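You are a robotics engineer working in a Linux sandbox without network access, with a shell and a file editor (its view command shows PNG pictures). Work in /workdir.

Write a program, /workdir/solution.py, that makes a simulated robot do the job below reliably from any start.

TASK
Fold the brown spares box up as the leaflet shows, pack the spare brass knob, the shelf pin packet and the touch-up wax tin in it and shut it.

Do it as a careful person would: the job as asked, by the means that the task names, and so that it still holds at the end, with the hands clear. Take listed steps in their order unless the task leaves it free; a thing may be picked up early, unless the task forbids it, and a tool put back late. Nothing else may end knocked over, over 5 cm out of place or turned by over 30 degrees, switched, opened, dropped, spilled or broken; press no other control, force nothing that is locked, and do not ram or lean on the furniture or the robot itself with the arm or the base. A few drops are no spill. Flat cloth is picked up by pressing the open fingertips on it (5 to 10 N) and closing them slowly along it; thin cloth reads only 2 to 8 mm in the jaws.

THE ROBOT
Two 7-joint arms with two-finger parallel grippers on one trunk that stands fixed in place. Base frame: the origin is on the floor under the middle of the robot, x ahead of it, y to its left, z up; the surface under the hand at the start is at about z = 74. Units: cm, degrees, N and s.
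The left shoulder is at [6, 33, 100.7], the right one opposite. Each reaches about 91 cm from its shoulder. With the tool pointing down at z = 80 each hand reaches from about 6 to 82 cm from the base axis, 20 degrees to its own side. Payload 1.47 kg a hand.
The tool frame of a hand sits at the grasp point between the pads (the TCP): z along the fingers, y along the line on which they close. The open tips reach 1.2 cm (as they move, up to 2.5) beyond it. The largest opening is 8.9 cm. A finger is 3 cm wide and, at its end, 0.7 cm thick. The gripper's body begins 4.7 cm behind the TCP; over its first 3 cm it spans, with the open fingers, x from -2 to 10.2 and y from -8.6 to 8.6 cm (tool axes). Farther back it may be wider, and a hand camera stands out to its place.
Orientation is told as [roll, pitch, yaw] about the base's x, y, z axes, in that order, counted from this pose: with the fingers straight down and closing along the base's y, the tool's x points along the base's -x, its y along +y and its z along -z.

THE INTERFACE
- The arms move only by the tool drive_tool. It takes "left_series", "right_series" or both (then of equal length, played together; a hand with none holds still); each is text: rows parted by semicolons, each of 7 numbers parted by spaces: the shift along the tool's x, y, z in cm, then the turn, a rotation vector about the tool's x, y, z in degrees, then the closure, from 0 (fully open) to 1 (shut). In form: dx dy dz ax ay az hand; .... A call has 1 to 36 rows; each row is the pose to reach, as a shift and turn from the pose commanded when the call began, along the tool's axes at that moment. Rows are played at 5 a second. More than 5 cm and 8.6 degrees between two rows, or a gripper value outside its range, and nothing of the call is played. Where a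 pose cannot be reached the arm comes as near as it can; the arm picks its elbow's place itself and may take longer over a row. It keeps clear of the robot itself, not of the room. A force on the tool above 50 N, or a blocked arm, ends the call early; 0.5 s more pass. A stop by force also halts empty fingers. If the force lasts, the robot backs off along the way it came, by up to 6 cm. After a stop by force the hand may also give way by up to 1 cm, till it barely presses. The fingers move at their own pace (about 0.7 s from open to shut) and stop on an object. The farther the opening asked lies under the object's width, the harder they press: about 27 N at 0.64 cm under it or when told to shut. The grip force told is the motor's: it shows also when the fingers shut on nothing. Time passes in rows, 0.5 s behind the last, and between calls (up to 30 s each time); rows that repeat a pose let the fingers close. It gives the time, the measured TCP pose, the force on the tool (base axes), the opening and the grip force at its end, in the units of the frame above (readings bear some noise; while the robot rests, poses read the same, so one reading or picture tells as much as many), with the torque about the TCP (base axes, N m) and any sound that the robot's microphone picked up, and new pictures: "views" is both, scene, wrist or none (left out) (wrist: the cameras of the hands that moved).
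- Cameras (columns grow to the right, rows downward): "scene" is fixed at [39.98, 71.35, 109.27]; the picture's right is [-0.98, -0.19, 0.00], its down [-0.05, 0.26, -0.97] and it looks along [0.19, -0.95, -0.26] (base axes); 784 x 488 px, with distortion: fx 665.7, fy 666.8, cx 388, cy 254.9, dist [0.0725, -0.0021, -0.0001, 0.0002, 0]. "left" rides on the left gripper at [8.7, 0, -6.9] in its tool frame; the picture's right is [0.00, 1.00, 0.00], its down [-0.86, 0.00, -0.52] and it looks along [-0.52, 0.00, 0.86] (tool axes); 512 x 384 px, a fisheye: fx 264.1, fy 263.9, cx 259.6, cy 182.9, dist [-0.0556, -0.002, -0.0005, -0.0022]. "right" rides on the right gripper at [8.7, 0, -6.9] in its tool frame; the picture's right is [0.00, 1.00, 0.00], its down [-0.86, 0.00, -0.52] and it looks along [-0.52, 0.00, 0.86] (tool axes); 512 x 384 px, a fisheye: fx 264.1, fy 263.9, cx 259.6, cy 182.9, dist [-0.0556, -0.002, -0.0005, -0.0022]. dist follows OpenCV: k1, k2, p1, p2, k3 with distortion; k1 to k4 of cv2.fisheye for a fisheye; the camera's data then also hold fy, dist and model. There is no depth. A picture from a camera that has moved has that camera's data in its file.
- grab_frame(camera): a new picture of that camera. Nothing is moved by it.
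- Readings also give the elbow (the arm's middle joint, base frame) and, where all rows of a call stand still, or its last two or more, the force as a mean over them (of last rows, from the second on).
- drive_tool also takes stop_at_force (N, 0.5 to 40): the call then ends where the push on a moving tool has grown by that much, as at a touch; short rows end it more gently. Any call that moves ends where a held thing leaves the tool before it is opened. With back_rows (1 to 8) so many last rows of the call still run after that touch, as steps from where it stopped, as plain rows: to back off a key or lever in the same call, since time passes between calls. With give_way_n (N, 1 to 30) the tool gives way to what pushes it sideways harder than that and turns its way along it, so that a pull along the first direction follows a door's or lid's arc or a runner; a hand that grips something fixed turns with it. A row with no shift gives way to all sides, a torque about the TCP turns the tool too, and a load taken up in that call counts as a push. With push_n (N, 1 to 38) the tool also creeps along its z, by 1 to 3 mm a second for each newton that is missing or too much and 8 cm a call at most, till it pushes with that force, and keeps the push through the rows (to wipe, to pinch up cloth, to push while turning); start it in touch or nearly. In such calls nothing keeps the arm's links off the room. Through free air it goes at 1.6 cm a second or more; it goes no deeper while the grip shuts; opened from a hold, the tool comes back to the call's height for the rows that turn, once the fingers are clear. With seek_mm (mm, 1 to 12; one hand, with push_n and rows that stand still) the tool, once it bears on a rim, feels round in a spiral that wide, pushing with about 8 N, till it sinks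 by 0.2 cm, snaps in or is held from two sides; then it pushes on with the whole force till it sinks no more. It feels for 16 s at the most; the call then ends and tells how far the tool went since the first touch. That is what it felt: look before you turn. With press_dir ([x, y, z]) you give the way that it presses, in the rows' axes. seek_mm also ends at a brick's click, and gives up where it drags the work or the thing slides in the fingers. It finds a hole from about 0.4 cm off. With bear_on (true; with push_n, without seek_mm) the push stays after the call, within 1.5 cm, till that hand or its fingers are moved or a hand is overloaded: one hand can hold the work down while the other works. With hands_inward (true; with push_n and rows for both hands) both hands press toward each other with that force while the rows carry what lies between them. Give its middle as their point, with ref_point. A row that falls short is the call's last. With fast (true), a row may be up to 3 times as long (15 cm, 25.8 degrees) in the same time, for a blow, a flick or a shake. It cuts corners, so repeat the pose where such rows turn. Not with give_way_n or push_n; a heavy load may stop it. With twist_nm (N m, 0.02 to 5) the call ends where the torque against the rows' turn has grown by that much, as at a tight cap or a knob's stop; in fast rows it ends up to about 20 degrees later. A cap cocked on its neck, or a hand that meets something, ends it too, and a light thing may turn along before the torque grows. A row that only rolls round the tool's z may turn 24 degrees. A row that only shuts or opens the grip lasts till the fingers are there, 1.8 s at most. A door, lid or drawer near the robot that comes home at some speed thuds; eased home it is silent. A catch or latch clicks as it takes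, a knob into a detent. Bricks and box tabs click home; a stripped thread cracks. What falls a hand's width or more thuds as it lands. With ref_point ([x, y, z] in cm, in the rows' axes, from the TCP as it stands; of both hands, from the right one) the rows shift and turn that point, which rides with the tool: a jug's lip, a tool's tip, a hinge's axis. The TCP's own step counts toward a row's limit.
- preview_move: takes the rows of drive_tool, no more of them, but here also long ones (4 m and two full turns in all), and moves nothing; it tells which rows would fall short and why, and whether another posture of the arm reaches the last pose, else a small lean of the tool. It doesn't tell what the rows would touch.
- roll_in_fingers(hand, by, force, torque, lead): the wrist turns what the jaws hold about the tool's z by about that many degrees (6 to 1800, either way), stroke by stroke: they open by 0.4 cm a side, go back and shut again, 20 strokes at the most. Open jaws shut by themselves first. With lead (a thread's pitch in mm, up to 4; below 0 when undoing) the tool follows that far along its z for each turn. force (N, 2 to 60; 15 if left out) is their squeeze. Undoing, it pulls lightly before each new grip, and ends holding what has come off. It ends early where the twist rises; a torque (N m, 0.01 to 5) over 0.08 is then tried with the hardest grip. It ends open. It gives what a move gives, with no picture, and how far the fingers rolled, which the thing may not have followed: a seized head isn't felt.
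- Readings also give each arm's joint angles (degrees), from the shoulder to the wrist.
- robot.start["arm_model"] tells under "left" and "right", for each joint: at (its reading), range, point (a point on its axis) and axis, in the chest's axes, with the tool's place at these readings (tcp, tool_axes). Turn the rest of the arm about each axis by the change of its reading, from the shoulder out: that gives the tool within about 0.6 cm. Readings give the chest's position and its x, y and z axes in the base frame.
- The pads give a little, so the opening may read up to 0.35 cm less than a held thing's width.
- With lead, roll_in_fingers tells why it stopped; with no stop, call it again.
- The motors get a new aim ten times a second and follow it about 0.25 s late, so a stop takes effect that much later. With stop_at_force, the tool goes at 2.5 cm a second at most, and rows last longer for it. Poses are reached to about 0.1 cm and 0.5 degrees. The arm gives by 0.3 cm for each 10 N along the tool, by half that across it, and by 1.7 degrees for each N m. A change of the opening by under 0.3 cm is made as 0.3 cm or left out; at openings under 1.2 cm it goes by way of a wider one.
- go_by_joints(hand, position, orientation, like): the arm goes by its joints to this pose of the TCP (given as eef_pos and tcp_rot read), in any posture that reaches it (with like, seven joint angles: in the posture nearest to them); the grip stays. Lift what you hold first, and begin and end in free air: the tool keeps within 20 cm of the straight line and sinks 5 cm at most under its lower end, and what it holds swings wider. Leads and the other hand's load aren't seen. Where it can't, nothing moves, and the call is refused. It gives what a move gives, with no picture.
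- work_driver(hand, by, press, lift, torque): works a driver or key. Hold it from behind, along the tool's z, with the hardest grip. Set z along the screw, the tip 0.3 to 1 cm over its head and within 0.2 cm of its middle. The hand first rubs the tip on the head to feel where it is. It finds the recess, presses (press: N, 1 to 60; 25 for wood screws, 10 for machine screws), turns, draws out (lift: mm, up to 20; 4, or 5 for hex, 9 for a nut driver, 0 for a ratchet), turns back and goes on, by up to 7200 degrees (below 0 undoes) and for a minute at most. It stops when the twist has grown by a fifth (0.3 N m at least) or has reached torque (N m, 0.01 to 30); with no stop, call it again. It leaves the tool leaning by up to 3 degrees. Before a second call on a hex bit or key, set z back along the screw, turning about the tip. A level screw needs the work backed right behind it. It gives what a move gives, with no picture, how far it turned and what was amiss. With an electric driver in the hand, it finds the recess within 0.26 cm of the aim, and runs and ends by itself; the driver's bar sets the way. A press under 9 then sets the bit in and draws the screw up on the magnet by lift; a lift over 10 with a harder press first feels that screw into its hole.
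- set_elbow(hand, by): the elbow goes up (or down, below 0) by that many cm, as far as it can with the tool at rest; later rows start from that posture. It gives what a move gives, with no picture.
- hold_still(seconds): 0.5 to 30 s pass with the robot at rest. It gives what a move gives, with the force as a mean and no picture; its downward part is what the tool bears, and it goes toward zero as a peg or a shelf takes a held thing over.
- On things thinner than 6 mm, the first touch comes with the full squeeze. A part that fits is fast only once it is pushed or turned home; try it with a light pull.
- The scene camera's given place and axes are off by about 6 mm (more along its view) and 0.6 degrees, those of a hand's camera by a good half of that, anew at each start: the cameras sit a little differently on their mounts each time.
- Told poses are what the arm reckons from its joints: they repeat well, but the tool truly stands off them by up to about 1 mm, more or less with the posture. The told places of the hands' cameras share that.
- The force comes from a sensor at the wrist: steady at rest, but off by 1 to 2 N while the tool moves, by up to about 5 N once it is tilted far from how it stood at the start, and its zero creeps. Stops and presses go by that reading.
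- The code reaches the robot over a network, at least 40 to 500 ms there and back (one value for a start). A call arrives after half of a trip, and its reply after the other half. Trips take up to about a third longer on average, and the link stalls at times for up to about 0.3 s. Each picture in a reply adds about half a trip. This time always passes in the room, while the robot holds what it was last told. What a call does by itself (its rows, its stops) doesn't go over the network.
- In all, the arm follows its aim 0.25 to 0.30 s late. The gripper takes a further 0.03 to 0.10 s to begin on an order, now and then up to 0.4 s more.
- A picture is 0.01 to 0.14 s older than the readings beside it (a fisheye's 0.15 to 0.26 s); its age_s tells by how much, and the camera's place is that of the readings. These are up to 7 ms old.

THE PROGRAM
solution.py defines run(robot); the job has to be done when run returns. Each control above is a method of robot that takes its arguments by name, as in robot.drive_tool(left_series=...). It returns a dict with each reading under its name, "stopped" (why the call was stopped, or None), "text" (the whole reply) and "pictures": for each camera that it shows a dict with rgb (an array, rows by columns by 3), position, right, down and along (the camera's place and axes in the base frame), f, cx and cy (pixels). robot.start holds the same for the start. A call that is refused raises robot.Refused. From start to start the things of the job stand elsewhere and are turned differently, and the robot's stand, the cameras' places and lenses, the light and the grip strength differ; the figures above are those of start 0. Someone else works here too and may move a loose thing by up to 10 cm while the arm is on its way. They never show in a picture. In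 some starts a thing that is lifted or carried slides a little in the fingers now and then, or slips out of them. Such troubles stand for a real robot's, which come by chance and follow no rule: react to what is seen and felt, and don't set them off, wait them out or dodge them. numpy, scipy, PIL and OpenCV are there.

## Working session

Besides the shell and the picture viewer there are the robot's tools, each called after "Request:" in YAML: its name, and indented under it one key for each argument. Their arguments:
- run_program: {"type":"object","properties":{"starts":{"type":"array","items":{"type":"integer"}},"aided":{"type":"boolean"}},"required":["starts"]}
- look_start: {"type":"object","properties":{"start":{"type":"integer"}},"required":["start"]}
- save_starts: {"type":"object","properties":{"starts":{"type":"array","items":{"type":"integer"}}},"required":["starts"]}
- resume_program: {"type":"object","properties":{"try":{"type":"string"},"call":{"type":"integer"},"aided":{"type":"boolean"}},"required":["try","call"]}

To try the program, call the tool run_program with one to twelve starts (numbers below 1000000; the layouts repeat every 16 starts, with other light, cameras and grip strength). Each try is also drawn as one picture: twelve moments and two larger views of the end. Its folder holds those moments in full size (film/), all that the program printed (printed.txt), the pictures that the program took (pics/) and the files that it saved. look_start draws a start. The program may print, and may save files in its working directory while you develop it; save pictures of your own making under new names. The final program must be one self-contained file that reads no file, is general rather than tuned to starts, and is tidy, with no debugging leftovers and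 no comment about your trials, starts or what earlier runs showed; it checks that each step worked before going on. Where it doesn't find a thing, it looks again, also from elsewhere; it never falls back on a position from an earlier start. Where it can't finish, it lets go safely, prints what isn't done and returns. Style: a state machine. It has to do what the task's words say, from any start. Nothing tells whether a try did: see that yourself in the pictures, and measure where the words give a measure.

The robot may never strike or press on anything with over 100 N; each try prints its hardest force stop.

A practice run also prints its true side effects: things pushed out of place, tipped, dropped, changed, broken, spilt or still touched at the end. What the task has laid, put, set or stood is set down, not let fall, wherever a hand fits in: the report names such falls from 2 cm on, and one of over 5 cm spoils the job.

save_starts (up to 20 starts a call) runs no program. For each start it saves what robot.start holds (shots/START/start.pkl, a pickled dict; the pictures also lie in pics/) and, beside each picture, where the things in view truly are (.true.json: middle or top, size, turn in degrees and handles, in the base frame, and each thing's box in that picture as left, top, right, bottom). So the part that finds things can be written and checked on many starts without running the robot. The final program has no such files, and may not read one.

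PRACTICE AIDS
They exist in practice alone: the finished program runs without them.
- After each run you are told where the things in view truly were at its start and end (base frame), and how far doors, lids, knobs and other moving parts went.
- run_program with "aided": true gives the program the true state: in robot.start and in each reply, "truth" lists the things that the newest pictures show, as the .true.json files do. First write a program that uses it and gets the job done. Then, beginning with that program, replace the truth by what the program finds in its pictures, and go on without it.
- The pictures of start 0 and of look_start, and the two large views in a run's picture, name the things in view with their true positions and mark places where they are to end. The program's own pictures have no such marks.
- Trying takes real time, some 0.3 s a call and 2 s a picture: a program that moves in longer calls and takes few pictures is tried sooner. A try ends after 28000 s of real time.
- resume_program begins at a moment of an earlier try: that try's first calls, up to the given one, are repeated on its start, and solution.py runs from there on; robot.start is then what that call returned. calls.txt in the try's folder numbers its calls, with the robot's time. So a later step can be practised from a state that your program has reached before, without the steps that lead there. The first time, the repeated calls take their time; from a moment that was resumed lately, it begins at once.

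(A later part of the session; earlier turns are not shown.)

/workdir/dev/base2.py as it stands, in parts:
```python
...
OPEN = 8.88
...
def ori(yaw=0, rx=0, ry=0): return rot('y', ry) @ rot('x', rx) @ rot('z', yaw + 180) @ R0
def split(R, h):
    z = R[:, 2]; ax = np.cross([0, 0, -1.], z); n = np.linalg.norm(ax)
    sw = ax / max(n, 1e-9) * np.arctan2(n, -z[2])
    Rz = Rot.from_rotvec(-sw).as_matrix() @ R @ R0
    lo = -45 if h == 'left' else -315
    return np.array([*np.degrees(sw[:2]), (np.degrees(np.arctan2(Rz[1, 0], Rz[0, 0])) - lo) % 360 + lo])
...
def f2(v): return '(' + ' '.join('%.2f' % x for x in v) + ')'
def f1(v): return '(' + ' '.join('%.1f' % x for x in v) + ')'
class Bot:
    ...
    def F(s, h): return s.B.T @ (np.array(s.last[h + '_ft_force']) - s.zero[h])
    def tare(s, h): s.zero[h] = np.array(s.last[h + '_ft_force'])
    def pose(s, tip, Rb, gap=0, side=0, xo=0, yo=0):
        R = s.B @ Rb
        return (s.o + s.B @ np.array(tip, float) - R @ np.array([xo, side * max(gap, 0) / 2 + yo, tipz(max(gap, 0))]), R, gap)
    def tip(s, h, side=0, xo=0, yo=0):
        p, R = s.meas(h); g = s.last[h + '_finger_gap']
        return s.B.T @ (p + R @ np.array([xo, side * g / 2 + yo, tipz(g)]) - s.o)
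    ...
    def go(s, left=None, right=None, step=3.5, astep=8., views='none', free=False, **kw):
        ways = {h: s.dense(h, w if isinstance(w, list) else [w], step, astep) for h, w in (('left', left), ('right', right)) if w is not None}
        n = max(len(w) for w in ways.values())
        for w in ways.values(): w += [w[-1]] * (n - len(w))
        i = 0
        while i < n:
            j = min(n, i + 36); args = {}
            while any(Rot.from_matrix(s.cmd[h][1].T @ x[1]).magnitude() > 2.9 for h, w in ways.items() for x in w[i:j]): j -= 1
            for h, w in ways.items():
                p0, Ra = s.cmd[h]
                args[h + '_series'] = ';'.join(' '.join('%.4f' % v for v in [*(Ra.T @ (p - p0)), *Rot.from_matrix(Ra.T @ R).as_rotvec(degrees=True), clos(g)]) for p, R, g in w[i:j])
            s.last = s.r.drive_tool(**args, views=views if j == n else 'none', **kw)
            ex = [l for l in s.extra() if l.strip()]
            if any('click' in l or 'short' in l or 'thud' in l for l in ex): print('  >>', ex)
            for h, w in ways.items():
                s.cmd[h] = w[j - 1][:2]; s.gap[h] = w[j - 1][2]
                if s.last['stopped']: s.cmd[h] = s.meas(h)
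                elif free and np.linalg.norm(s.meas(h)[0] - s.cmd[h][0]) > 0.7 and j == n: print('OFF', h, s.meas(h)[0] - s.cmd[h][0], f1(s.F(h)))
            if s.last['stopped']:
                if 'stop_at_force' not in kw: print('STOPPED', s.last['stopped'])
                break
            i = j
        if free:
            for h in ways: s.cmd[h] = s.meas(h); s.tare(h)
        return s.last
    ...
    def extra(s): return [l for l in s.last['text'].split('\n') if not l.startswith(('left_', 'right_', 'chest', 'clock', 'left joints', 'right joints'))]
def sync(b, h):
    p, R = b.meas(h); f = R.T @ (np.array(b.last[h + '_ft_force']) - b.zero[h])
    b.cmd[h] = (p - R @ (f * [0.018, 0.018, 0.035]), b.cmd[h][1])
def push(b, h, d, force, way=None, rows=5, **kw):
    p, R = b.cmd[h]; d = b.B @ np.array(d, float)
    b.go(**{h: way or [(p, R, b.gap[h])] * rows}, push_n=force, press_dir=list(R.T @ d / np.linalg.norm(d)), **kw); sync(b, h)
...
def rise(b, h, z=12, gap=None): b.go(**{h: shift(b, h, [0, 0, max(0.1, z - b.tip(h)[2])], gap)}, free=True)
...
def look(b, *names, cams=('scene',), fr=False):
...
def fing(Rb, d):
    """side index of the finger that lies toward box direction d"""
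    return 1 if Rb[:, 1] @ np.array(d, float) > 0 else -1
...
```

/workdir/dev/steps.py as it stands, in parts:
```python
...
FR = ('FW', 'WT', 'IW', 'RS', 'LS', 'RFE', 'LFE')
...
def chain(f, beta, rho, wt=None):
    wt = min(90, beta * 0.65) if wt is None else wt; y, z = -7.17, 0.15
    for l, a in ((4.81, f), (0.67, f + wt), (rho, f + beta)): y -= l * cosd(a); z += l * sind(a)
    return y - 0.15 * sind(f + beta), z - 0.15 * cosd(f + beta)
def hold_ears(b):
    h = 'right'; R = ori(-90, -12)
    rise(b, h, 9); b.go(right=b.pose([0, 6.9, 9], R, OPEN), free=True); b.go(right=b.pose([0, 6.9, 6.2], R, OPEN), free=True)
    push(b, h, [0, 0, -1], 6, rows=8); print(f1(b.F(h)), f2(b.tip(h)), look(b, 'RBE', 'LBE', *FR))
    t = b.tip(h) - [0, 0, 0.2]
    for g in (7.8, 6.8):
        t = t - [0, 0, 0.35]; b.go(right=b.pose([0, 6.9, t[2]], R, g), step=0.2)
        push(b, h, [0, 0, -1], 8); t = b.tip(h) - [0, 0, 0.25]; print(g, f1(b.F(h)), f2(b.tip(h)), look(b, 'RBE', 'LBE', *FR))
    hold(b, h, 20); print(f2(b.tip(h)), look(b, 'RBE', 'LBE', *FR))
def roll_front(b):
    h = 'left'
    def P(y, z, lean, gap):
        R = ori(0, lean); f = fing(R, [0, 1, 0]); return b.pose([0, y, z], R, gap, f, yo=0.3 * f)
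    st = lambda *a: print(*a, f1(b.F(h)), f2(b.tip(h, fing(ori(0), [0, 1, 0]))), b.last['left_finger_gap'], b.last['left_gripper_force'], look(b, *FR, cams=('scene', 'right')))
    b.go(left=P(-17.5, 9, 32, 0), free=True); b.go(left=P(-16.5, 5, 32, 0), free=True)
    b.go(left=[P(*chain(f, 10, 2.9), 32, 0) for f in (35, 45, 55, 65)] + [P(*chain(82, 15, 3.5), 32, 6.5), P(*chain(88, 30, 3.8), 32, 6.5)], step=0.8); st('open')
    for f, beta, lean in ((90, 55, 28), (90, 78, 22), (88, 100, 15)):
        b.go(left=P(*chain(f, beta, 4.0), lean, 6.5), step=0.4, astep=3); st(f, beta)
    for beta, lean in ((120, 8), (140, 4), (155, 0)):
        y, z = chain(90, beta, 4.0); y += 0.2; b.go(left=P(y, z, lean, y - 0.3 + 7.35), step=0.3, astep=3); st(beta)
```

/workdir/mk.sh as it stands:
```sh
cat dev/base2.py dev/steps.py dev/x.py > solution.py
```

View /workdir/start0/pics/000_scene.png

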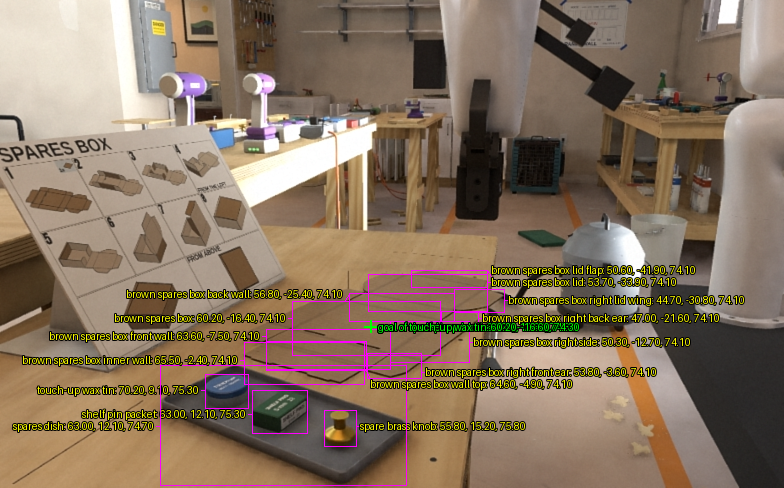

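```bash
cd /workdir && cat runs/025_start8/printed.txt | cut -c1-200; tail -75 runs/025_start8/calls.txt | cut -c1-120; ls runs/025_start8 runs/025_start8/film; ls v
```

```text
BW=0 FW=0 L=0 LBE=0 LFE=-1 LLW=0 LS=81 RBE=0 RLW=0 RS=81 WT=0 box=[48.3, -14.6, 74.1] 169.0 0
RFE (-0.1 -0.7 -0.1) 2.34 0.8 RFE=149 RS=89 box=[48.3, -14.6, 74.2] 168.0 0
RFE RFE=87 RS=82 box=[48.3, -14.6, 74.2] 168.0 0
LFE (0.3 0.4 0.5) 2.48 0.9 LFE=146 LS=89 box=[48.3, -14.6, 74.1] 169.0 0
LFE LFE=85 LS=81 box=[48.3, -14.6, 74.2] 169.0 0
OFF right [-0.28  0.07 -1.07] (0.4 -1.0 -0.7)
hold left (4.0 -2.0 10.3) (6.5 -3.8 24.7) (2.0 0.4 25.1)
BW=0 FW=0 IW=0 L=0 LBE=-1 LFE=85 LS=81 RBE=0 RFE=87 RS=82 WT=0 box=[48.1, -14.7, 74.2] 168.0 0
RBE (-0.2 0.8 1.1) 2.03 0.6 RBE=152 RS=88 box=[48.1, -14.7, 74.2] 168.0 0
RBE RBE=89 RS=82 box=[48.1, -14.7, 74.2] 168.0 0
LBE (-0.7 1.5 -0.2) 2.03 0.5 LBE=151 LS=90 box=[48.1, -14.7, 74.2] 168.0 0
LBE LBE=88 LS=81 box=[48.1, -14.7, 74.2] 168.0 0
BW=0 FW=0 IW=0 L=0 LBE=88 LFE=85 LS=81 RBE=89 RFE=87 RS=82 WT=0 box=[48.1, -14.7, 74.2] 168.0 0
OFF left [-0.5   0.66 -0.83] (0.1 0.3 0.2)
hold right (3.8 1.6 9.6) (4.5 3.0 25.5) (1.6 -0.9 25.9)
BW=0 FW=0 IW=0 L=0 LBE=88 LFE=85 LS=81 RBE=89 RFE=87 RS=82 WT=0 box=[47.9, -14.4, 74.1] 168.0 0
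at (-0.2 -1.4 2.1) (0.07 -17.28 0.02) FW=0 IW=0 LFE=85 LS=81 RFE=87 RS=82 WT=0 box=[47.9, -14.4, 74.1] 168.0 0
pushed (2.2 -6.6 4.7) (0.08 -17.21 0.01) FW=0 IW=0 LFE=85 LS=81 RFE=87 RS=82 WT=0 box=[47.9, -14.4, 74.1] 168.0 0
1.0 (1.4 -7.9 0.2) (0.04 -17.14 0.87) FW=3 IW=2 LFE=85 LS=81 RFE=87 RS=82 WT=2 box=[47.9, -14.4, 74.1] 168.0 0
2.1 (0.4 -1.9 -0.9) (0.10 -16.21 2.35) FW=11 IW=6 LFE=85 LS=81 RFE=87 RS=82 WT=7 box=[47.9, -14.5, 74.1] 168.0 0
16 (-0.9 -1.8 -1.0) (-0.04 -15.83 2.67) FW=13 IW=6 LFE=85 LS=81 RFE=87 RS=82 WT=7 box=[47.9, -14.5, 74.1] 168.0 0
45 (-1.0 -1.2 -1.4) (-0.03 -13.11 6.01) FW=39 IW=7 LFE=85 LS=81 RFE=87 RS=82 WT=8 box=[47.9, -14.5, 74.1] 168.0 0
88 (-0.1 -1.6 -0.3) (-0.01 -7.66 8.80) FW=82 IW=6 LFE=88 LS=81 RFE=88 RS=82 WT=7 box=[47.9, -14.5, 74.1] 168.0 0
over (-0.0 -2.7 2.1) (-0.04 -3.81 8.18) FW=93 IW=13 LFE=105 LS=80 RFE=108 RS=81 WT=31 box=[47.9, -14.5, 74.1] 168.0 0
rest (0.0 0.0 0.0) (-0.05 -16.02 8.00) FW=52 IW=2 LFE=85 LS=80 RFE=87 RS=81 WT=16 box=[47.9, -14.5, 74.1] 168.0 0
OFF right [-0.64 -0.28 -0.3 ] (-0.1 -0.2 0.0)
(-0.6 -0.2 3.7) (-0.04 6.80 4.93) FW=52 IW=1 LBE=88 LFE=85 LS=84 RBE=89 RFE=87 RS=85 WT=16 box=[47.7, -14.6, 74.1] 168.0 0
7.8 (-0.4 0.2 6.8) (-0.06 6.92 4.37) FW=52 IW=1 LBE=87 LFE=89 LS=92 RBE=88 RFE=89 RS=92 WT=16 box=[47.7, -14.6, 74.1] 168.0 0
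6.8 (-0.9 -0.4 6.5) (-0.13 6.94 3.93) FW=52 IW=1 LBE=88 LFE=89 LS=92 RBE=89 RFE=89 RS=92 WT=16 box=[47.7, -14.6, 74.1] 168.0 0
hold right (-0.3 -0.2 7.5) (-1.1 -0.2 9.4) (-2.5 -0.0 8.1)
(-0.28 6.86 1.61) FW=52 IW=1 LBE=90 LFE=89 LS=92 RBE=93 RFE=89 RS=92 WT=16 box=[47.7, -14.6, 74.1] 168.0 0
BW=0 FW=52 IW=1 L=0 LBE=90 LFE=89 LS=92 RBE=93 RFE=89 RS=92 WT=16 box=[47.7, -14.6, 74.1] 168.0 0
open (0.3 -1.7 0.0) (-0.06 -5.76 8.85) 6.44 0.1 FW=90 IW=5 LFE=90 LS=92 RFE=90 RS=92 WT=22 box=[47.7, -14.5, 74.1] 169.0 0
90 55 (-0.4 -1.9 1.9) (-0.04 -3.91 7.89) 6.47 0.3 FW=90 IW=12 LFE=90 LS=92 RFE=90 RS=92 WT=39 box=[47.7, -14.5, 74.1] 169.0 0
90 78 (-0.5 -1.6 2.6) (-0.04 -3.13 6.40) 6.47 0.3 FW=90 IW=12 LFE=90 LS=92 RFE=90 RS=92 WT=61 box=[47.7, -14.5, 74.1] 169.0 0
88 100 (0.4 -6.6 11.5) (-0.33 -3.15 5.67) 6.54 3.5 FW=90 IW=14 LS=92 RFE=90 RS=92 WT=70 box=[47.7, -14.5, 74.1] 169.0 0
120 (5.2 -19.1 30.1) (-0.88 -3.27 5.35) 4.41 2.8 FW=89 IW=16 LS=92 RFE=90 RS=92 WT=73 box=[47.7, -14.6, 74.1] 169.0 0
STOPPED stopped in row 4 (left hand): the force on the tool passed its limit at 52 N (the readings are from after the stop) (hand on the other arm); the commanded pose is now the measured one
140 (-0.3 -2.7 4.5) (-1.07 -3.69 5.36) 3.39 2.3 FW=89 IW=14 LS=92 RFE=90 RS=92 WT=74 box=[47.8, -15.0, 74.1] 169.0 0
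STOPPED stopped in row 13 (left hand): the held thing left the tool; the commanded pose is now the measured one
155 (-0.4 -2.2 4.0) (-1.46 -4.27 4.83) 2.62 2.6 FW=90 IW=10 LS=92 RFE=90 RS=90 WT=89 box=[47.8, -14.9, 74.1] 169.0 0
87 170.5 s drive_tool
88 172.3 s drive_tool
89 173.9 s drive_tool
90 175.5 s drive_tool
91 177.1 s drive_tool
92 177.2 s grab_frame
93 178.3 s drive_tool
94 179.5 s drive_tool
95 181.5 s drive_tool
96 181.6 s grab_frame
97 181.8 s grab_frame
98 183.4 s drive_tool
99 183.5 s grab_frame
100 183.6 s grab_frame
101 185.6 s drive_tool
102 185.7 s grab_frame
103 185.8 s grab_frame
104 187.7 s drive_tool
105 187.8 s grab_frame
106 187.9 s grab_frame
107 189.8 s drive_tool
108 189.8 s grab_frame
109 189.9 s grab_frame
110 192.6 s drive_tool
111 192.7 s grab_frame
112 192.8 s grab_frame
113 195.5 s drive_tool
114 195.6 s grab_frame
115 195.7 s grab_frame
116 198.4 s drive_tool
117 198.4 s grab_frame
118 198.6 s grab_frame
119 204.2 s hold_still
120 207.2 s drive_tool
121 207.2 s grab_frame
122 207.4 s grab_frame
123 208.6 s drive_tool
124 211.9 s drive_tool
125 212.8 s drive_tool
126 215.0 s drive_tool
127 215.1 s grab_frame
128 216.2 s drive_tool
129 217.8 s drive_tool
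130 217.9 s grab_frame
131 219.3 s drive_tool
132 220.9 s drive_tool
133 221.0 s grab_frame
134 222.6 s drive_tool
135 224.8 s drive_tool
136 226.5 s drive_tool
137 226.5 s grab_frame
138 226.7 s grab_frame
139 229.7 s drive_tool
140 230.8 s drive_tool
141 234.4 s drive_tool
142 234.4 s grab_frame
143 234.6 s grab_frame
144 236.4 s drive_tool
145 236.5 s grab_frame
146 236.7 s grab_frame
147 238.1 s drive_tool
148 238.2 s grab_frame
149 238.3 s grab_frame
150 239.8 s drive_tool
151 239.9 s grab_frame
152 240.0 s grab_frame
153 242.3 s drive_tool
154 242.4 s grab_frame
155 242.5 s grab_frame
156 244.0 s drive_tool
157 244.1 s grab_frame
158 244.2 s grab_frame
159 248.2 s drive_tool
160 248.2 s grab_frame
161 248.3 s grab_frame
runs/025_start8:
calls.txt
film
film.png
pics
printed.txt
solution.py

runs/025_start8/film:
00_22s.png
01_62s.png
02_85s.png
03_109s.png
04_136s.png
05_153s.png
06_182s.png
07_190s.png
08_218s.png
09_238s.png
10_242s.png
11_248s.png
a.png
b.png
r.png
s0.png
s1.png
top.png
```

```bash
cd /workdir && cat runs/013_start8/solution.py | tail -45; cat dev/cam.py; cat dev/top.py; cat dev/kin.py
```

```text
        if 'box' in a: out['box'] = a[a.index('box'):]
    return ' '.join(v for k, v in out.items() if k in names or not names)
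def shift(b, h, d): p, R = b.cmd[h]; return (p + b.B @ np.array(d, float), R, b.gap[h])
def resync(b):
    for h in HANDS: b.cmd[h] = b.meas(h)
def f2(v): return '(' + ' '.join('%.2f' % x for x in v) + ')'
def f1(v): return '(' + ' '.join('%.1f' % x for x in v) + ')'
def reframe(b, cam='scene'):
    r = b.r.grab_frame(camera=cam)
    T = {t['name']: t for t in r['truth']}; t = T['brown spares box']
    ax = [x['axis'] for x in T.values() if 'axis' in x and x['name'].endswith(('front wall', 'wall top', 'inner wall'))]
    b.frame(t['centre'], t['yaw'] % 360); return b.angles(r)
def run(robot):
    b = Bot(robot); b.frame([48.3,-14.8], 169)
    O = {'left': ori(0, rx=25), 'right': ori(0, rx=-25)}; S={'left':1,'right':-1}
    zc=0.53*sind(25)
    off={h:np.zeros(3) for h in HANDS}
    P=lambda h,x,z: b.pose(np.array([S[h]*(x+1.5),0,z+zc])+off[h],O[h],0)
    both=lambda x,z,**k: b.go(left=P('left',x,z),right=P('right',x,z),**k)
    b.go(left=P('left',14,12),right=P('right',14,12))
    both(13.6,1); both(13.6,-0.08,step=0.4)
    st=lambda: ' '.join(f2(b.tip(h)-[S[h]*1.5,0,zc])+f1(b.F(h)) for h in HANDS)
    def fb(H,z,zg=0.8):
        f=(b.F('left')[0]-b.F('right')[0])/2
        for h in HANDS:
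            t=b.tip(h)
            off[h][0]-=S[h]*np.clip((H-f)/18,-0.6,0.6)
            off[h][1]-=0.7*t[1]
            off[h][2]+=zg*(z-(t[2]-zc))
            if t[2]-zc<0.05 and b.F(h)[2]>3: off[h][2]+=(b.F(h)[2]-3)/30
    print(st())
    for i in range(4):
        both(12.97-0.3,0,step=0.3); print(st()); fb(26,-0.03)
    for th in (4,8,13,18,24,32,40,50,60):
        H=np.interp(th,[0,24,40,60],[26,26,20,13]); z=4.82*sind(th)
        both(8.15+4.82*cosd(th)-0.3,z,step=0.25); print(th,st(),look(b,'RS','LS') if th in (8,18,32,60) else ''); fb(H,z)
        if b.F('left')[0]<2: return
    off={h:np.zeros(3) for h in HANDS}
    both(13.5,3.2,step=0.4); print(st(),look(b,'RS','LS','box'))
    both(13.3,1,step=0.6)
    for x,z in ((11,2),(9.5,3),(8.3,3.6),(7.5,3.8),(6.5,3.8)):
        both(x,z,step=0.4); print(st(),look(b,'RS','LS') if x<9 else '')
    for x in (7.3,7.8,8.3,8.8,10):
        both(x,3.8,step=0.3); print(st())
    print(look(b))
import json, numpy as np, cv2
def load(path):
    c=json.load(open(path.replace('.png','.json')))
    for k in ('position','right','down','along','dist'): c[k]=np.array(c[k],float)
    c['rgb']=cv2.imread(path)[...,::-1].copy()
    return c
def project(c,P):
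    P=np.asarray(P,float); d=P-c['position']
    x,y,z=d@c['right'],d@c['down'],d@c['along']
    k=c['dist']
    if c['model']=='fisheye':
        r=np.hypot(x,y); t=np.arctan2(r,z); t2=t*t
        s=t*(1+t2*(k[0]+t2*(k[1]+t2*(k[2]+t2*k[3]))))/np.maximum(r,1e-9)
        u,v=x*s,y*s
    else:
        x=x/z;y=y/z;r2=x*x+y*y; s=1+r2*(k[0]+r2*(k[1]+r2*k[4]))
        u=x*s+2*k[2]*x*y+k[3]*(r2+2*x*x); v=y*s+k[2]*(r2+2*y*y)+2*k[3]*x*y
    return np.stack([c['cx']+c['f']*u,c['cy']+c['fy']*v],-1)
def ray(c,uv):
    uv=np.asarray(uv,float); u=(uv[...,0]-c['cx'])/c['f']; v=(uv[...,1]-c['cy'])/c['fy']; k=c['dist']
    if c['model']=='fisheye':
        r=np.hypot(u,v); t=r.copy()
        for _ in range(10):
            t2=t*t; t=r/(1+t2*(k[0]+t2*(k[1]+t2*(k[2]+t2*k[3]))))
        s=np.sin(t)/np.maximum(r,1e-9); x,y,z=u*s,v*s,np.cos(t)
    else:
        x,y=u.copy(),v.copy()
        for _ in range(10):
            r2=x*x+y*y; s=1+r2*(k[0]+r2*(k[1]+r2*k[4])); x=u/s;y=v/s
        z=np.ones_like(x)
    d=x[...,None]*c['right']+y[...,None]*c['down']+z[...,None]*c['along']
    return d/np.linalg.norm(d,axis=-1,keepdims=True)
def rect(c,o,ex,ey,xr,yr,res):
    xs=np.arange(xr[0],xr[1],1/res); ys=np.arange(yr[0],yr[1],1/res)
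    P=np.asarray(o)+xs[None,:,None]*np.asarray(ex)+ys[:,None,None]*np.asarray(ey)
    uv=project(c,P).astype(np.float32)
    return cv2.remap(c['rgb'],uv[...,0],uv[...,1],cv2.INTER_CUBIC)
import sys,json,numpy as np,cv2
sys.path.insert(0,'dev'); from cam import *
tiles=[]
for s in range(16):
    res=3; xs=np.arange(110,20,-1/res); ys=np.arange(60,-70,-1/res)
    P=np.stack([xs[:,None]+0*ys,ys[None]+0*xs[:,None],74+0*xs[:,None]*ys],-1)
    best=np.full(P.shape[:2],-9.); img=np.zeros(P.shape,np.uint8)
    for n in ('left','right'):
        c=load(f'shots/{s}/pics/000_{n}.png'); uv=project(c,P).astype(np.float32)
        im=cv2.remap(c['rgb'],uv[...,0],uv[...,1],cv2.INTER_LINEAR)
        ok=im.sum(-1)>60; sc=np.where(ok,-np.abs(P[...,1]-c['position'][1])/100,-5)
        m=sc>best; img[m]=im[m]; best[m]=sc[m]
    for x in range(30,110,10): cv2.line(img,(0,int((110-x)*res)),(8 if x%50 else 20,int((110-x)*res)),(255,255,0),1)
    for y in range(-60,60,10): cv2.line(img,(int((60-y)*res),0),(int((60-y)*res),8 if y else 20),(255,255,0),1)
    cv2.putText(img,str(s),(22,22),0,0.7,(0,255,0),2); tiles.append(img)
    T={}
    for n in ('left','right','scene'):
        for t in json.load(open(f'shots/{s}/pics/000_{n}.true.json'))['things']: T[t['name']]=t
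    if 'spares dish' not in T: print(s,'no dish',[(k,v['centre'],v['yaw']) for k,v in T.items() if not k.startswith('brown')]); continue
    d=T['spares dish']; b=T['brown spares box']; a=np.radians(d['yaw']); u=np.array([np.cos(a),np.sin(a)]); v=np.array([-u[1],u[0]])
    C=np.array([np.array(d['centre'][:2])+i*5.5*u+j*12.5*v for i in(-1,1) for j in (-1,1)])
    print(s,b['centre'][:2],b['yaw']%360,'dish',d['centre'][:2],d['yaw'],'ymin %.1f at x %.1f'%(C[:,1].min(),C[C[:,1].argmin(),0]),[k for k in T if not k.startswith(('brown','spare','shelf','touch'))])
cv2.imwrite('v/top.png',np.vstack([np.hstack(tiles[i:i+4]) for i in range(0,16,4)])[...,::-1])
import numpy as np, pickle
from scipy.spatial.transform import Rotation as Rot
from scipy.optimize import least_squares
exec(open('/workdir/dev/base2.py').read())
S=pickle.load(open('/workdir/shots/8/start.pkl','rb'))
def fk(h,q,pts=False):
    m=S['arm_model'][h]; R=np.eye(3); t=np.zeros(3); P=[]
    for a,p,ax,x in zip(m['at'],m['point'],m['axis'],q):
        p=np.array(p); P.append(R@p+t)
        r=Rot.from_rotvec(np.array(ax)/np.linalg.norm(ax)*np.radians(x-a)).as_matrix()
        t=R@(p-r@p)+t; R=R@r
    c=np.array([0,0,100.7])
    out=(R@np.array(m['tcp'])+t+c, R@np.array(m['tool_axes']).T)
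    return out+(np.array(P)+c,) if pts else out
def ik(h,p,R,like,w=0.002):
    m=S['arm_model'][h]; lo,hi=np.array(m['range']).T
    def f(q):
        a,B=fk(h,q); return np.r_[a-p,Rot.from_matrix(B@R.T).as_rotvec(degrees=True)*0.3,w*(q-like)]
    r=least_squares(f,np.clip(like,lo+1,hi-1),bounds=(lo,hi))
    return r.x,np.linalg.norm(r.fun[:6])
if __name__=='__main__':
    b=Bot.__new__(Bot)
    for c in ([48,-15],[61,-15]):
      b.frame(c,180)
      for h,tip,O,j7 in (('left',[12,-4,1],ori(-90),130),('left',[-13,-4,1],ori(-90),130),('left',[-13,-11,1],ori(90),-50),('left',[14,0,0],ori(0,25),-140),('left',[0,-18,0],ori(0,25),-140),
                  ('right',[-14,0,0],ori(0,-25),-140),('right',[0,10,0],ori(0,-25),-140),('right',[-13,11,1],ori(90),100),('right',[13,11,1],ori(90),100),('right',[-13,11,1],ori(-90),-70)):
        p,R,_=b.pose(tip,O); q,e=ik(h,p,R,np.array([0,40,30,90,0,60,j7.real],float))
        print(c,h,tip,np.round(split(R,h)),np.round(q),round(e,2),np.round(fk(h,q,1)[2][3]))
```

View /workdir/runs/025_start8/film.png

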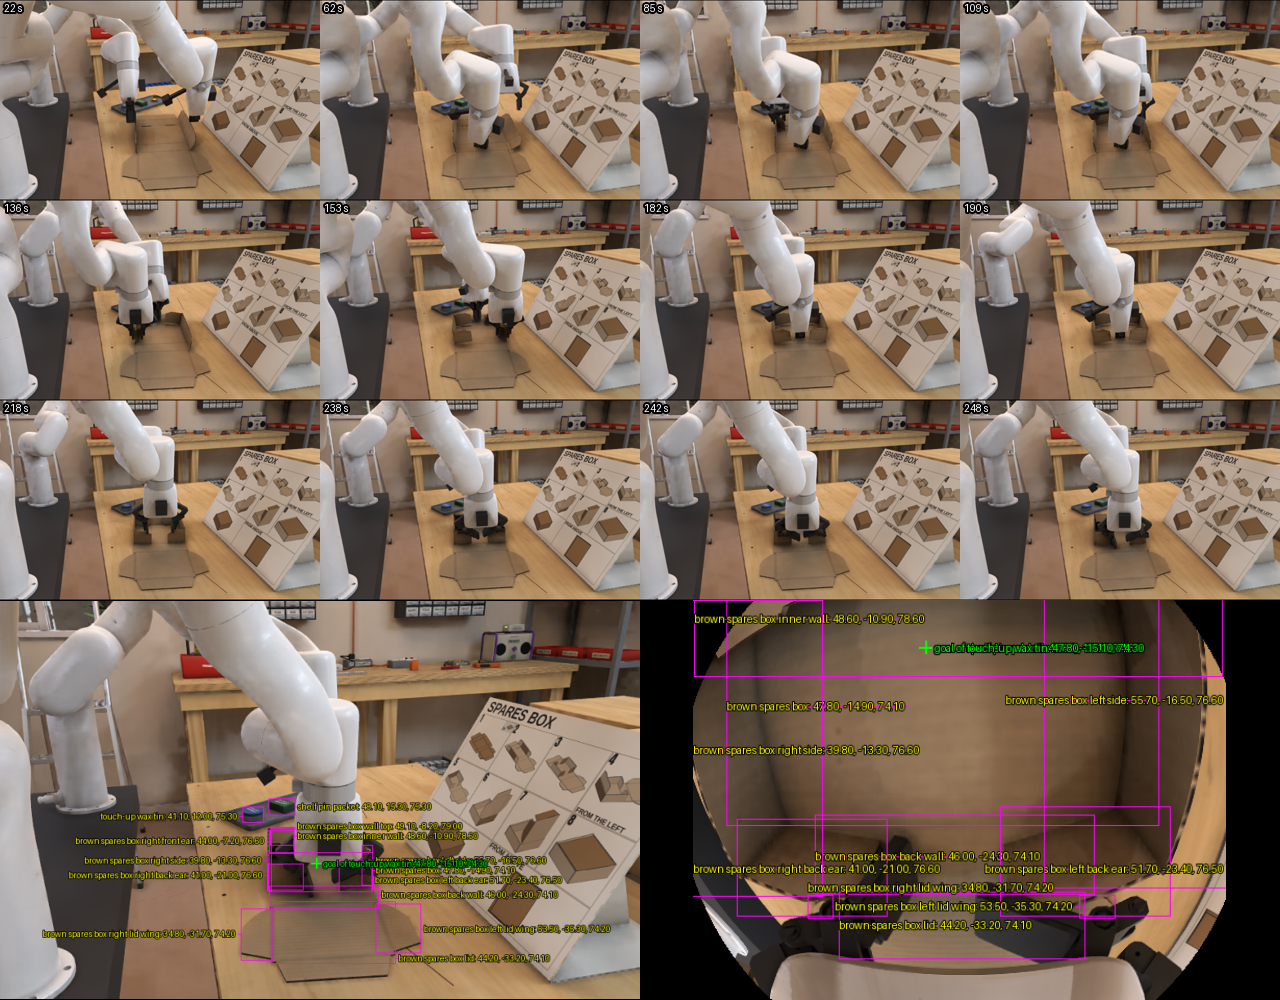

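```bash
cd /workdir && python3 - <<'E'
s=open('dev/steps.py').read()
i=s.index('def hold_ears'); j=s.index('def roll_front')
s=s[:i]+'''def hold_ears(b):
    h = 'right'; R = ori(90, -18)
    rise(b, h, 9); b.go(right=b.pose([0, 6.9, 9], R, OPEN), free=True); b.go(right=b.pose([0, 6.9, 6.2], R, OPEN), free=True)
    push(b, h, [0, 0, -1], 6, rows=8); print(f1(b.F(h)), f2(b.tip(h)), look(b, 'RBE', 'LBE', *FR))
    t = b.tip(h) - [0, 0, 0.55]
    b.go(right=b.pose([0, 6.9, t[2]], R, 7.9), step=0.2)
    push(b, h, [0, 0, -1], 10, rows=8, bear_on=True); print(f1(b.F(h)), f2(b.tip(h)), look(b, 'RBE', 'LBE', *FR))
'''+s[j:]
open('dev/steps.py','w').write(s)
E
cat > dev/x.py <<'E'
def run(robot):
    b = Bot(robot); b.gap={'left':0,'right':0}; print(look(b, fr=True)); b.tare('left'); sync(b,'right')
    hold_ears(b); print(look(b, fr=True)); roll_front(b)
E
sh mk.sh
```

```text
(no output)
```

Request:
resume_program:
  try: "025_start8"
  call: 122
  aided: true

```text
start 8: the program ran to its end; ended at 243 s after 34 calls; force stops 0; side effects: spares box front is still touched; spares box inner is still touched; spares box right back ear is still touched; spares box left back ear is still touched; picture: runs/026_start8/film.png
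truly, at the start (base frame, cm): brown spares box middle [48.3, -14.8, 74.1], turned 169.0 degrees; spare brass knob middle [55.2, 18.6, 75.8], turned 115.0 degrees; brown spares box inside top [48.2, -14.9, 74.3], turned 169.0 degrees; shelf pin packet middle [48.1, 15.3, 75.3], turned 121.0 degrees; touch-up wax tin middle [41.1, 12.0, 75.3], turned 115.0 degrees; brown spares box right side middle [37.9, -12.7, 74.1], turned to -0.0 degrees (shut 90.0, open 0.0); brown spares box front wall middle [50.2, -5.4, 74.1], turned to -0.0 degrees (shut 90.0, open 0.0); spares dish middle [48.1, 15.3, 74.7], turned 115.0 degrees; brown spares box back wall middle [46.4, -24.1, 74.1], turned to -0.0 degrees (shut 90.0, open 0.0); brown spares box right front ear middle [39.9, -3.1, 74.1], turned to -0.0 degrees (shut 90.0, open 0.0); brown spares box right back ear middle [36.0, -22.0, 74.1], turned to 0.0 degrees (shut 90.0, open 0.0); brown spares box wall top middle [50.7, -2.7, 74.1], turned to -0.0 degrees (shut 90.0, open 0.0); brown spares box left side middle [58.6, -16.8, 74.1], turned to -0.0 degrees (shut 90.0, open 0.0); brown spares box inner wall middle [51.2, 0.0, 74.1], turned to 0.0 degrees (shut 90.0, open 0.0); brown spares box left front ear middle [60.5, -7.3, 74.1], turned to -0.0 degrees (shut 90.0, open 0.0); brown spares box left back ear middle [56.7, -26.2, 74.1], turned to 0.0 degrees (shut 90.0, open 0.0)
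truly, at the end (base frame, cm): brown spares box middle [47.7, -14.6, 74.1], turned 168.0 degrees; brown spares box inside top [47.6, -14.7, 74.3], turned 168.0 degrees; shelf pin packet middle [48.1, 15.3, 75.3], turned 121.0 degrees; touch-up wax tin middle [41.1, 12.0, 75.3], turned 115.0 degrees; brown spares box wall top middle [49.0, -7.9, 78.9], turned to 95.6 degrees (shut 90.0, open 0.0); brown spares box inner wall middle [48.7, -9.3, 76.8], turned to 57.6 degrees (shut 90.0, open 0.0); brown spares box front wall middle [49.1, -7.6, 76.6], turned to 90.3 degrees (shut 90.0, open 0.0); brown spares box back wall middle [45.7, -24.0, 74.2], turned to 0.0 degrees (shut 90.0, open 0.0); brown spares box left front ear middle [54.1, -8.9, 76.5], turned to 89.8 degrees (shut 90.0, open 0.0); brown spares box left back ear middle [51.6, -22.2, 76.5], turned to 93.6 degrees (shut 90.0, open 0.0); brown spares box right front ear middle [44.0, -6.8, 76.5], turned to 89.8 degrees (shut 90.0, open 0.0); brown spares box right back ear middle [41.0, -19.9, 76.5], turned to 95.0 degrees (shut 90.0, open 0.0); brown spares box left side middle [55.6, -16.2, 76.6], turned to 91.6 degrees (shut 90.0, open 0.0); brown spares box right side middle [39.7, -12.9, 76.6], turned to 91.6 degrees (shut 90.0, open 0.0); brown spares box lid middle [43.9, -32.8, 74.2], turned to -0.0 degrees (shut 90.0, open 0.0); brown spares box left lid wing middle [53.2, -35.0, 74.2], turned to 0.0 degrees (shut 90.0, open 0.0)
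truly, parts that move: brown spares box right side turns from 90 (shut) to 0 (open) degrees: -0 at the start, -0 to 92 on the way, 91.6 at the end; brown spares box front wall turns from 90 (shut) to 0 (open) degrees: -0 at the start, -0.1 to 92.6 on the way, 90.3 at the end; brown spares box back wall turns from 90 (shut) to 0 (open) degrees: -0 at the start, -0.4 to 1.8 on the way, 0 at the end; brown spares box right front ear turns from 90 (shut) to 0 (open) degrees: -0 at the start, -0.4 to 148.8 on the way, 89.8 at the end; brown spares box right back ear turns from 90 (shut) to 0 (open) degrees: 0 at the start, -0.3 to 151.7 on the way, 95 at the end; brown spares box wall top turns from 90 (shut) to 0 (open) degrees: -0 at the start, -0 to 95.6 on the way, 95.6 at the end; brown spares box left side turns from 90 (shut) to 0 (open) degrees: -0 at the start, -0 to 92 on the way, 91.6 at the end; brown spares box inner wall turns from 90 (shut) to 0 (open) degrees: 0 at the start, 0 to 57.7 on the way, 57.6 at the end
BW=0 FW=52 IW=2 L=0 LBE=88 LFE=85 LS=80 RBE=89 RFE=87 RS=81 WT=16 box=[47.9, -14.5, 74.1] 168.0 0
(0.1 0.2 4.0) (-0.11 6.83 4.92) FW=52 IW=1 LBE=88 LFE=85 LS=84 RBE=89 RFE=87 RS=85 WT=16 box=[47.7, -14.6, 74.1] 168.0 0
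(-0.0 0.5 7.3) (-0.06 6.95 4.09) FW=52 IW=1 LBE=89 LFE=89 LS=92 RBE=90 RFE=89 RS=92 WT=16 box=[47.7, -14.6, 74.1] 168.0 0
BW=0 FW=52 IW=1 L=0 LBE=89 LFE=89 LS=92 RBE=90 RFE=89 RS=92 WT=16 box=[47.7, -14.6, 74.1] 168.0 0
open (0.6 -1.7 0.1) (-0.02 -5.80 8.76) 6.44 0.2 FW=90 IW=4 LFE=90 LS=92 RFE=90 RS=92 WT=22 box=[47.7, -14.6, 74.4] 168.0 2
90 55 (0.4 -2.0 2.7) (-0.00 -3.83 7.85) 6.54 0.7 FW=90 IW=10 LFE=90 LS=92 RFE=90 RS=92 WT=34 box=[47.7, -14.6, 74.1] 168.0 0
90 78 (-0.0 -1.4 2.6) (0.02 -3.02 6.32) 6.54 0.9 FW=90 IW=12 LFE=90 LS=92 RFE=90 RS=92 WT=59 box=[47.7, -14.6, 74.1] 168.0 0
88 100 (0.6 -0.2 5.0) (-0.00 -2.81 5.06) 6.61 2.1 FW=90 IW=22 LFE=90 LS=92 RFE=90 RS=92 WT=70 box=[47.7, -14.6, 74.1] 168.0 0
120 (2.1 -3.6 7.7) (0.00 -2.96 3.50) 4.55 3.5 FW=90 IW=48 LFE=90 LS=92 RFE=90 RS=92 WT=72 box=[47.7, -14.6, 74.1] 168.0 0
STOPPED stopped in row 4 (left hand): the held thing left the tool; the commanded pose is now the measured one
140 (-0.5 0.2 1.0) (-0.01 -3.76 2.14) 3.57 1.7 FW=90 IW=50 LFE=90 LS=92 RFE=90 RS=92 WT=87 box=[47.7, -14.6, 74.1] 168.0 0
155 (0.9 -0.4 4.9) (-0.05 -4.77 1.66) 2.55 2.1 FW=90 IW=58 LFE=90 LS=92 RFE=90 RS=92 WT=96 box=[47.7, -14.6, 74.1] 168.0 0
```

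```bash
cd /workdir && tail -3 runs/026_start8/calls.txt
cat > dev/x.py <<'E'
def run(robot):
    b = Bot(robot); print(look(b, fr=True)); h='left'; R=ori(0); f=fing(R,[0,-1,0])
    st = lambda *a: print(*a, f1(b.F(h)), f2(b.tip(h, f)), b.last['left_finger_gap'], b.last['left_gripper_force'], look(b, *FR, cams=('scene', 'right')), b.extra())
    st('start')
    for g in (2.0,1.6,1.25,0.9,0.0):
        b.go(left=b.pose([0,-7.35,1.5],R,g,f),step=0.2); st(g)
    b.go(left=b.pose([0,-7.9,1.5],R,3,f),step=0.5); st('open')
    rise(b,'left'); rise(b,'right'); print(look(b))
E
sh mk.sh
```

```text
154 242.7 s drive_tool
155 242.8 s grab_frame
156 242.9 s grab_frame
```

Request:
resume_program:
  try: "026_start8"
  call: 156
  aided: true

```text
start 8: the program ran to its end; ended at 255 s after 24 calls; force stops 0; side effects: none; picture: runs/027_start8/film.png
truly, at the start (base frame, cm): brown spares box middle [48.3, -14.8, 74.1], turned 169.0 degrees; spare brass knob middle [55.2, 18.6, 75.8], turned 115.0 degrees; brown spares box inside top [48.2, -14.9, 74.3], turned 169.0 degrees; shelf pin packet middle [48.1, 15.3, 75.3], turned 121.0 degrees; touch-up wax tin middle [41.1, 12.0, 75.3], turned 115.0 degrees; brown spares box right side middle [37.9, -12.7, 74.1], turned to -0.0 degrees (shut 90.0, open 0.0); brown spares box front wall middle [50.2, -5.4, 74.1], turned to -0.0 degrees (shut 90.0, open 0.0); spares dish middle [48.1, 15.3, 74.7], turned 115.0 degrees; brown spares box back wall middle [46.4, -24.1, 74.1], turned to -0.0 degrees (shut 90.0, open 0.0); brown spares box right front ear middle [39.9, -3.1, 74.1], turned to -0.0 degrees (shut 90.0, open 0.0); brown spares box right back ear middle [36.0, -22.0, 74.1], turned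 to 0.0 degrees (shut 90.0, open 0.0); brown spares box wall top middle [50.7, -2.7, 74.1], turned to -0.0 degrees (shut 90.0, open 0.0); brown spares box left side middle [58.6, -16.8, 74.1], turned to -0.0 degrees (shut 90.0, open 0.0); brown spares box inner wall middle [51.2, 0.0, 74.1], turned to 0.0 degrees (shut 90.0, open 0.0); brown spares box left front ear middle [60.5, -7.3, 74.1], turned to -0.0 degrees (shut 90.0, open 0.0); brown spares box left back ear middle [56.7, -26.2, 74.1], turned to 0.0 degrees (shut 90.0, open 0.0)
truly, at the end (base frame, cm): brown spares box middle [47.6, -12.9, 74.2], turned 168.0 degrees; spare brass knob middle [55.2, 18.6, 75.8], turned 115.0 degrees; brown spares box inside top [47.6, -13.1, 74.3], turned 168.0 degrees; shelf pin packet middle [48.1, 15.3, 75.3], turned 121.0 degrees; touch-up wax tin middle [41.1, 12.0, 75.3], turned 115.0 degrees; brown spares box inner wall middle [49.3, -5.3, 79.8], turned to 43.1 degrees (shut 90.0, open 0.0); brown spares box wall top middle [49.7, -3.2, 78.3], turned to 53.7 degrees (shut 90.0, open 0.0); brown spares box left back ear middle [51.8, -21.1, 76.9], turned to 83.6 degrees (shut 90.0, open 0.0); brown spares box right back ear middle [40.4, -18.6, 76.9], turned to 83.7 degrees (shut 90.0, open 0.0); brown spares box left front ear middle [54.6, -7.2, 77.0], turned to 85.2 degrees (shut 90.0, open 0.0); brown spares box front wall middle [49.4, -4.5, 76.1], turned to 52.7 degrees (shut 90.0, open 0.0); brown spares box right front ear middle [43.6, -4.9, 76.9], turned to 86.9 degrees (shut 90.0, open 0.0); brown spares box back wall middle [45.6, -22.3, 74.2], turned to 0.1 degrees (shut 90.0, open 0.0); brown spares box left side middle [55.9, -14.7, 76.5], turned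 to 81.2 degrees (shut 90.0, open 0.0); brown spares box right side middle [39.3, -11.1, 76.5], turned to 81.8 degrees (shut 90.0, open 0.0); brown spares box lid middle [43.6, -31.1, 74.2], turned to -0.1 degrees (shut 90.0, open 0.0)
truly, parts that move: brown spares box right side turns from 90 (shut) to 0 (open) degrees: -0 at the start, -0 to 92 on the way, 81.8 at the end; brown spares box front wall turns from 90 (shut) to 0 (open) degrees: -0 at the start, -0 to 90.5 on the way, 52.7 at the end; brown spares box back wall turns from 90 (shut) to 0 (open) degrees: -0 at the start, -0 to 1.8 on the way, 0.1 at the end; brown spares box right front ear turns from 90 (shut) to 0 (open) degrees: -0 at the start, -0 to 90 on the way, 86.9 at the end; brown spares box right back ear turns from 90 (shut) to 0 (open) degrees: 0 at the start, 0 to 95.1 on the way, 83.7 at the end; brown spares box wall top turns from 90 (shut) to 0 (open) degrees: -0 at the start, -0 to 96.6 on the way, 53.7 at the end; brown spares box left side turns from 90 (shut) to 0 (open) degrees: -0 at the start, -0 to 92 on the way, 81.2 at the end; brown spares box inner wall turns from 90 (shut) to 0 (open) degrees: 0 at the start, 0 to 81 on the way, 43.1 at the end
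BW=0 FW=90 IW=58 L=0 LBE=94 LFE=90 LLW=0 LS=92 RBE=95 RFE=90 RS=92 WT=96 box=[47.7, -14.6, 74.1] 168.0 0
start (0.3 -0.6 4.7) (-0.07 -7.31 1.62) 2.55 2.2 FW=90 IW=58 LFE=90 LS=92 RFE=90 RS=92 WT=96 box=[47.6, -14.6, 74.1] 168.0 0 ['taken']
2.0 (-1.2 1.4 4.1) (-0.06 -7.35 1.52) 2.27 7.5 FW=90 IW=62 LFE=90 LS=92 RFE=90 RS=92 WT=97 box=[47.6, -14.6, 74.1] 168.0 0 []
1.6 (-1.6 2.4 4.0) (-0.02 -7.38 1.51) 2.17 15.5 FW=89 IW=67 LFE=90 LS=92 RFE=90 RS=92 WT=94 box=[47.6, -14.6, 74.1] 168.0 0 []
1.25 (-2.0 3.2 3.3) (-0.03 -7.38 1.51) 1.96 22.2 FW=89 IW=77 LFE=90 LS=92 RFE=90 RS=92 WT=87 box=[47.6, -14.5, 74.1] 168.0 0 []
0.9 (-1.7 3.6 4.2) (0.01 -7.55 1.50) 1.93 21.5 FW=89 IW=79 LFE=90 LS=92 RFE=90 RS=92 WT=86 box=[47.6, -14.4, 74.1] 168.0 0 []
0.0 (1.0 3.2 5.8) (0.09 -7.86 1.52) 1.89 19.6 FW=89 IW=81 LFE=90 LS=92 RFE=90 RS=92 WT=84 box=[47.6, -14.1, 74.1] 168.0 0 []
open (0.9 0.1 1.6) (0.06 -7.95 1.28) 3.01 1.0 FW=88 IW=67 LFE=90 LS=92 RFE=90 RS=92 WT=85 box=[47.6, -14.0, 74.1] 168.0 0 []
OFF right [-0.21  0.13 -1.1 ] (0.1 -0.9 -0.2)
BW=0 FW=53 IW=43 L=0 LBE=84 LFE=85 LS=81 RBE=84 RFE=87 RS=82 WT=54 box=[47.6, -12.9, 74.2] 168.0 0
```

```bash
cd /workdir
python3 - <<'E'
s=open('dev/base2.py').read()
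s=s.replace("""            if s.last['stopped']:
                if 'stop_at_force'""","""            if s.last['stopped'] and 'left the tool' in s.last['stopped']:
                i += max(1, int(s.last['stopped'].split('row ')[1].split()[0].strip(':')) - 1); print('  (left)', end=' '); continue
            if s.last['stopped']:
                if 'stop_at_force'""")
open('dev/base2.py','w').write(s)
E
sed -n 140,150p runs/026_start8/calls.txt
cat > dev/x.py <<'E'
def run(robot):
    b = Bot(robot); print(look(b, fr=True)); h='left'; f=fing(ori(0),[0,1,0])
    st = lambda *a: print(*a, f1(b.F(h)), f2(b.tip(h, f)), b.last['left_finger_gap'], b.last['left_gripper_force'], look(b, *FR[:4], cams=('scene', 'right')), b.extra())
    def P(beta, r, lean, gap=None):
        y, z = chain(90, beta, r, 68); R = ori(0, lean)
        if beta < 145: y -= 0.2
        else: z -= 0.15
        return b.pose([0, y, z - 0.15], R, min(6.5, y + 7.35) if gap is None else gap, f)
    st('start')
    for beta, r, lean, gap in ((105,3.9,12,6.0),(120,3.75,8,None),(135,3.6,4,None),(148,3.45,0,None),(160,3.3,0,None),(170,3.15,0,None),(180,3.0,0,None),(186,2.9,0,None)):
        b.go(left=P(beta,r,lean,gap),step=0.3,astep=3); st(beta)
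E
sh mk.sh
```

```text
140 234.1 s grab_frame
141 234.3 s grab_frame
142 235.7 s drive_tool
143 235.8 s grab_frame
144 235.9 s grab_frame
145 237.2 s drive_tool
146 237.3 s grab_frame
147 237.4 s grab_frame
148 239.1 s drive_tool
149 239.1 s grab_frame
150 239.3 s grab_frame
```

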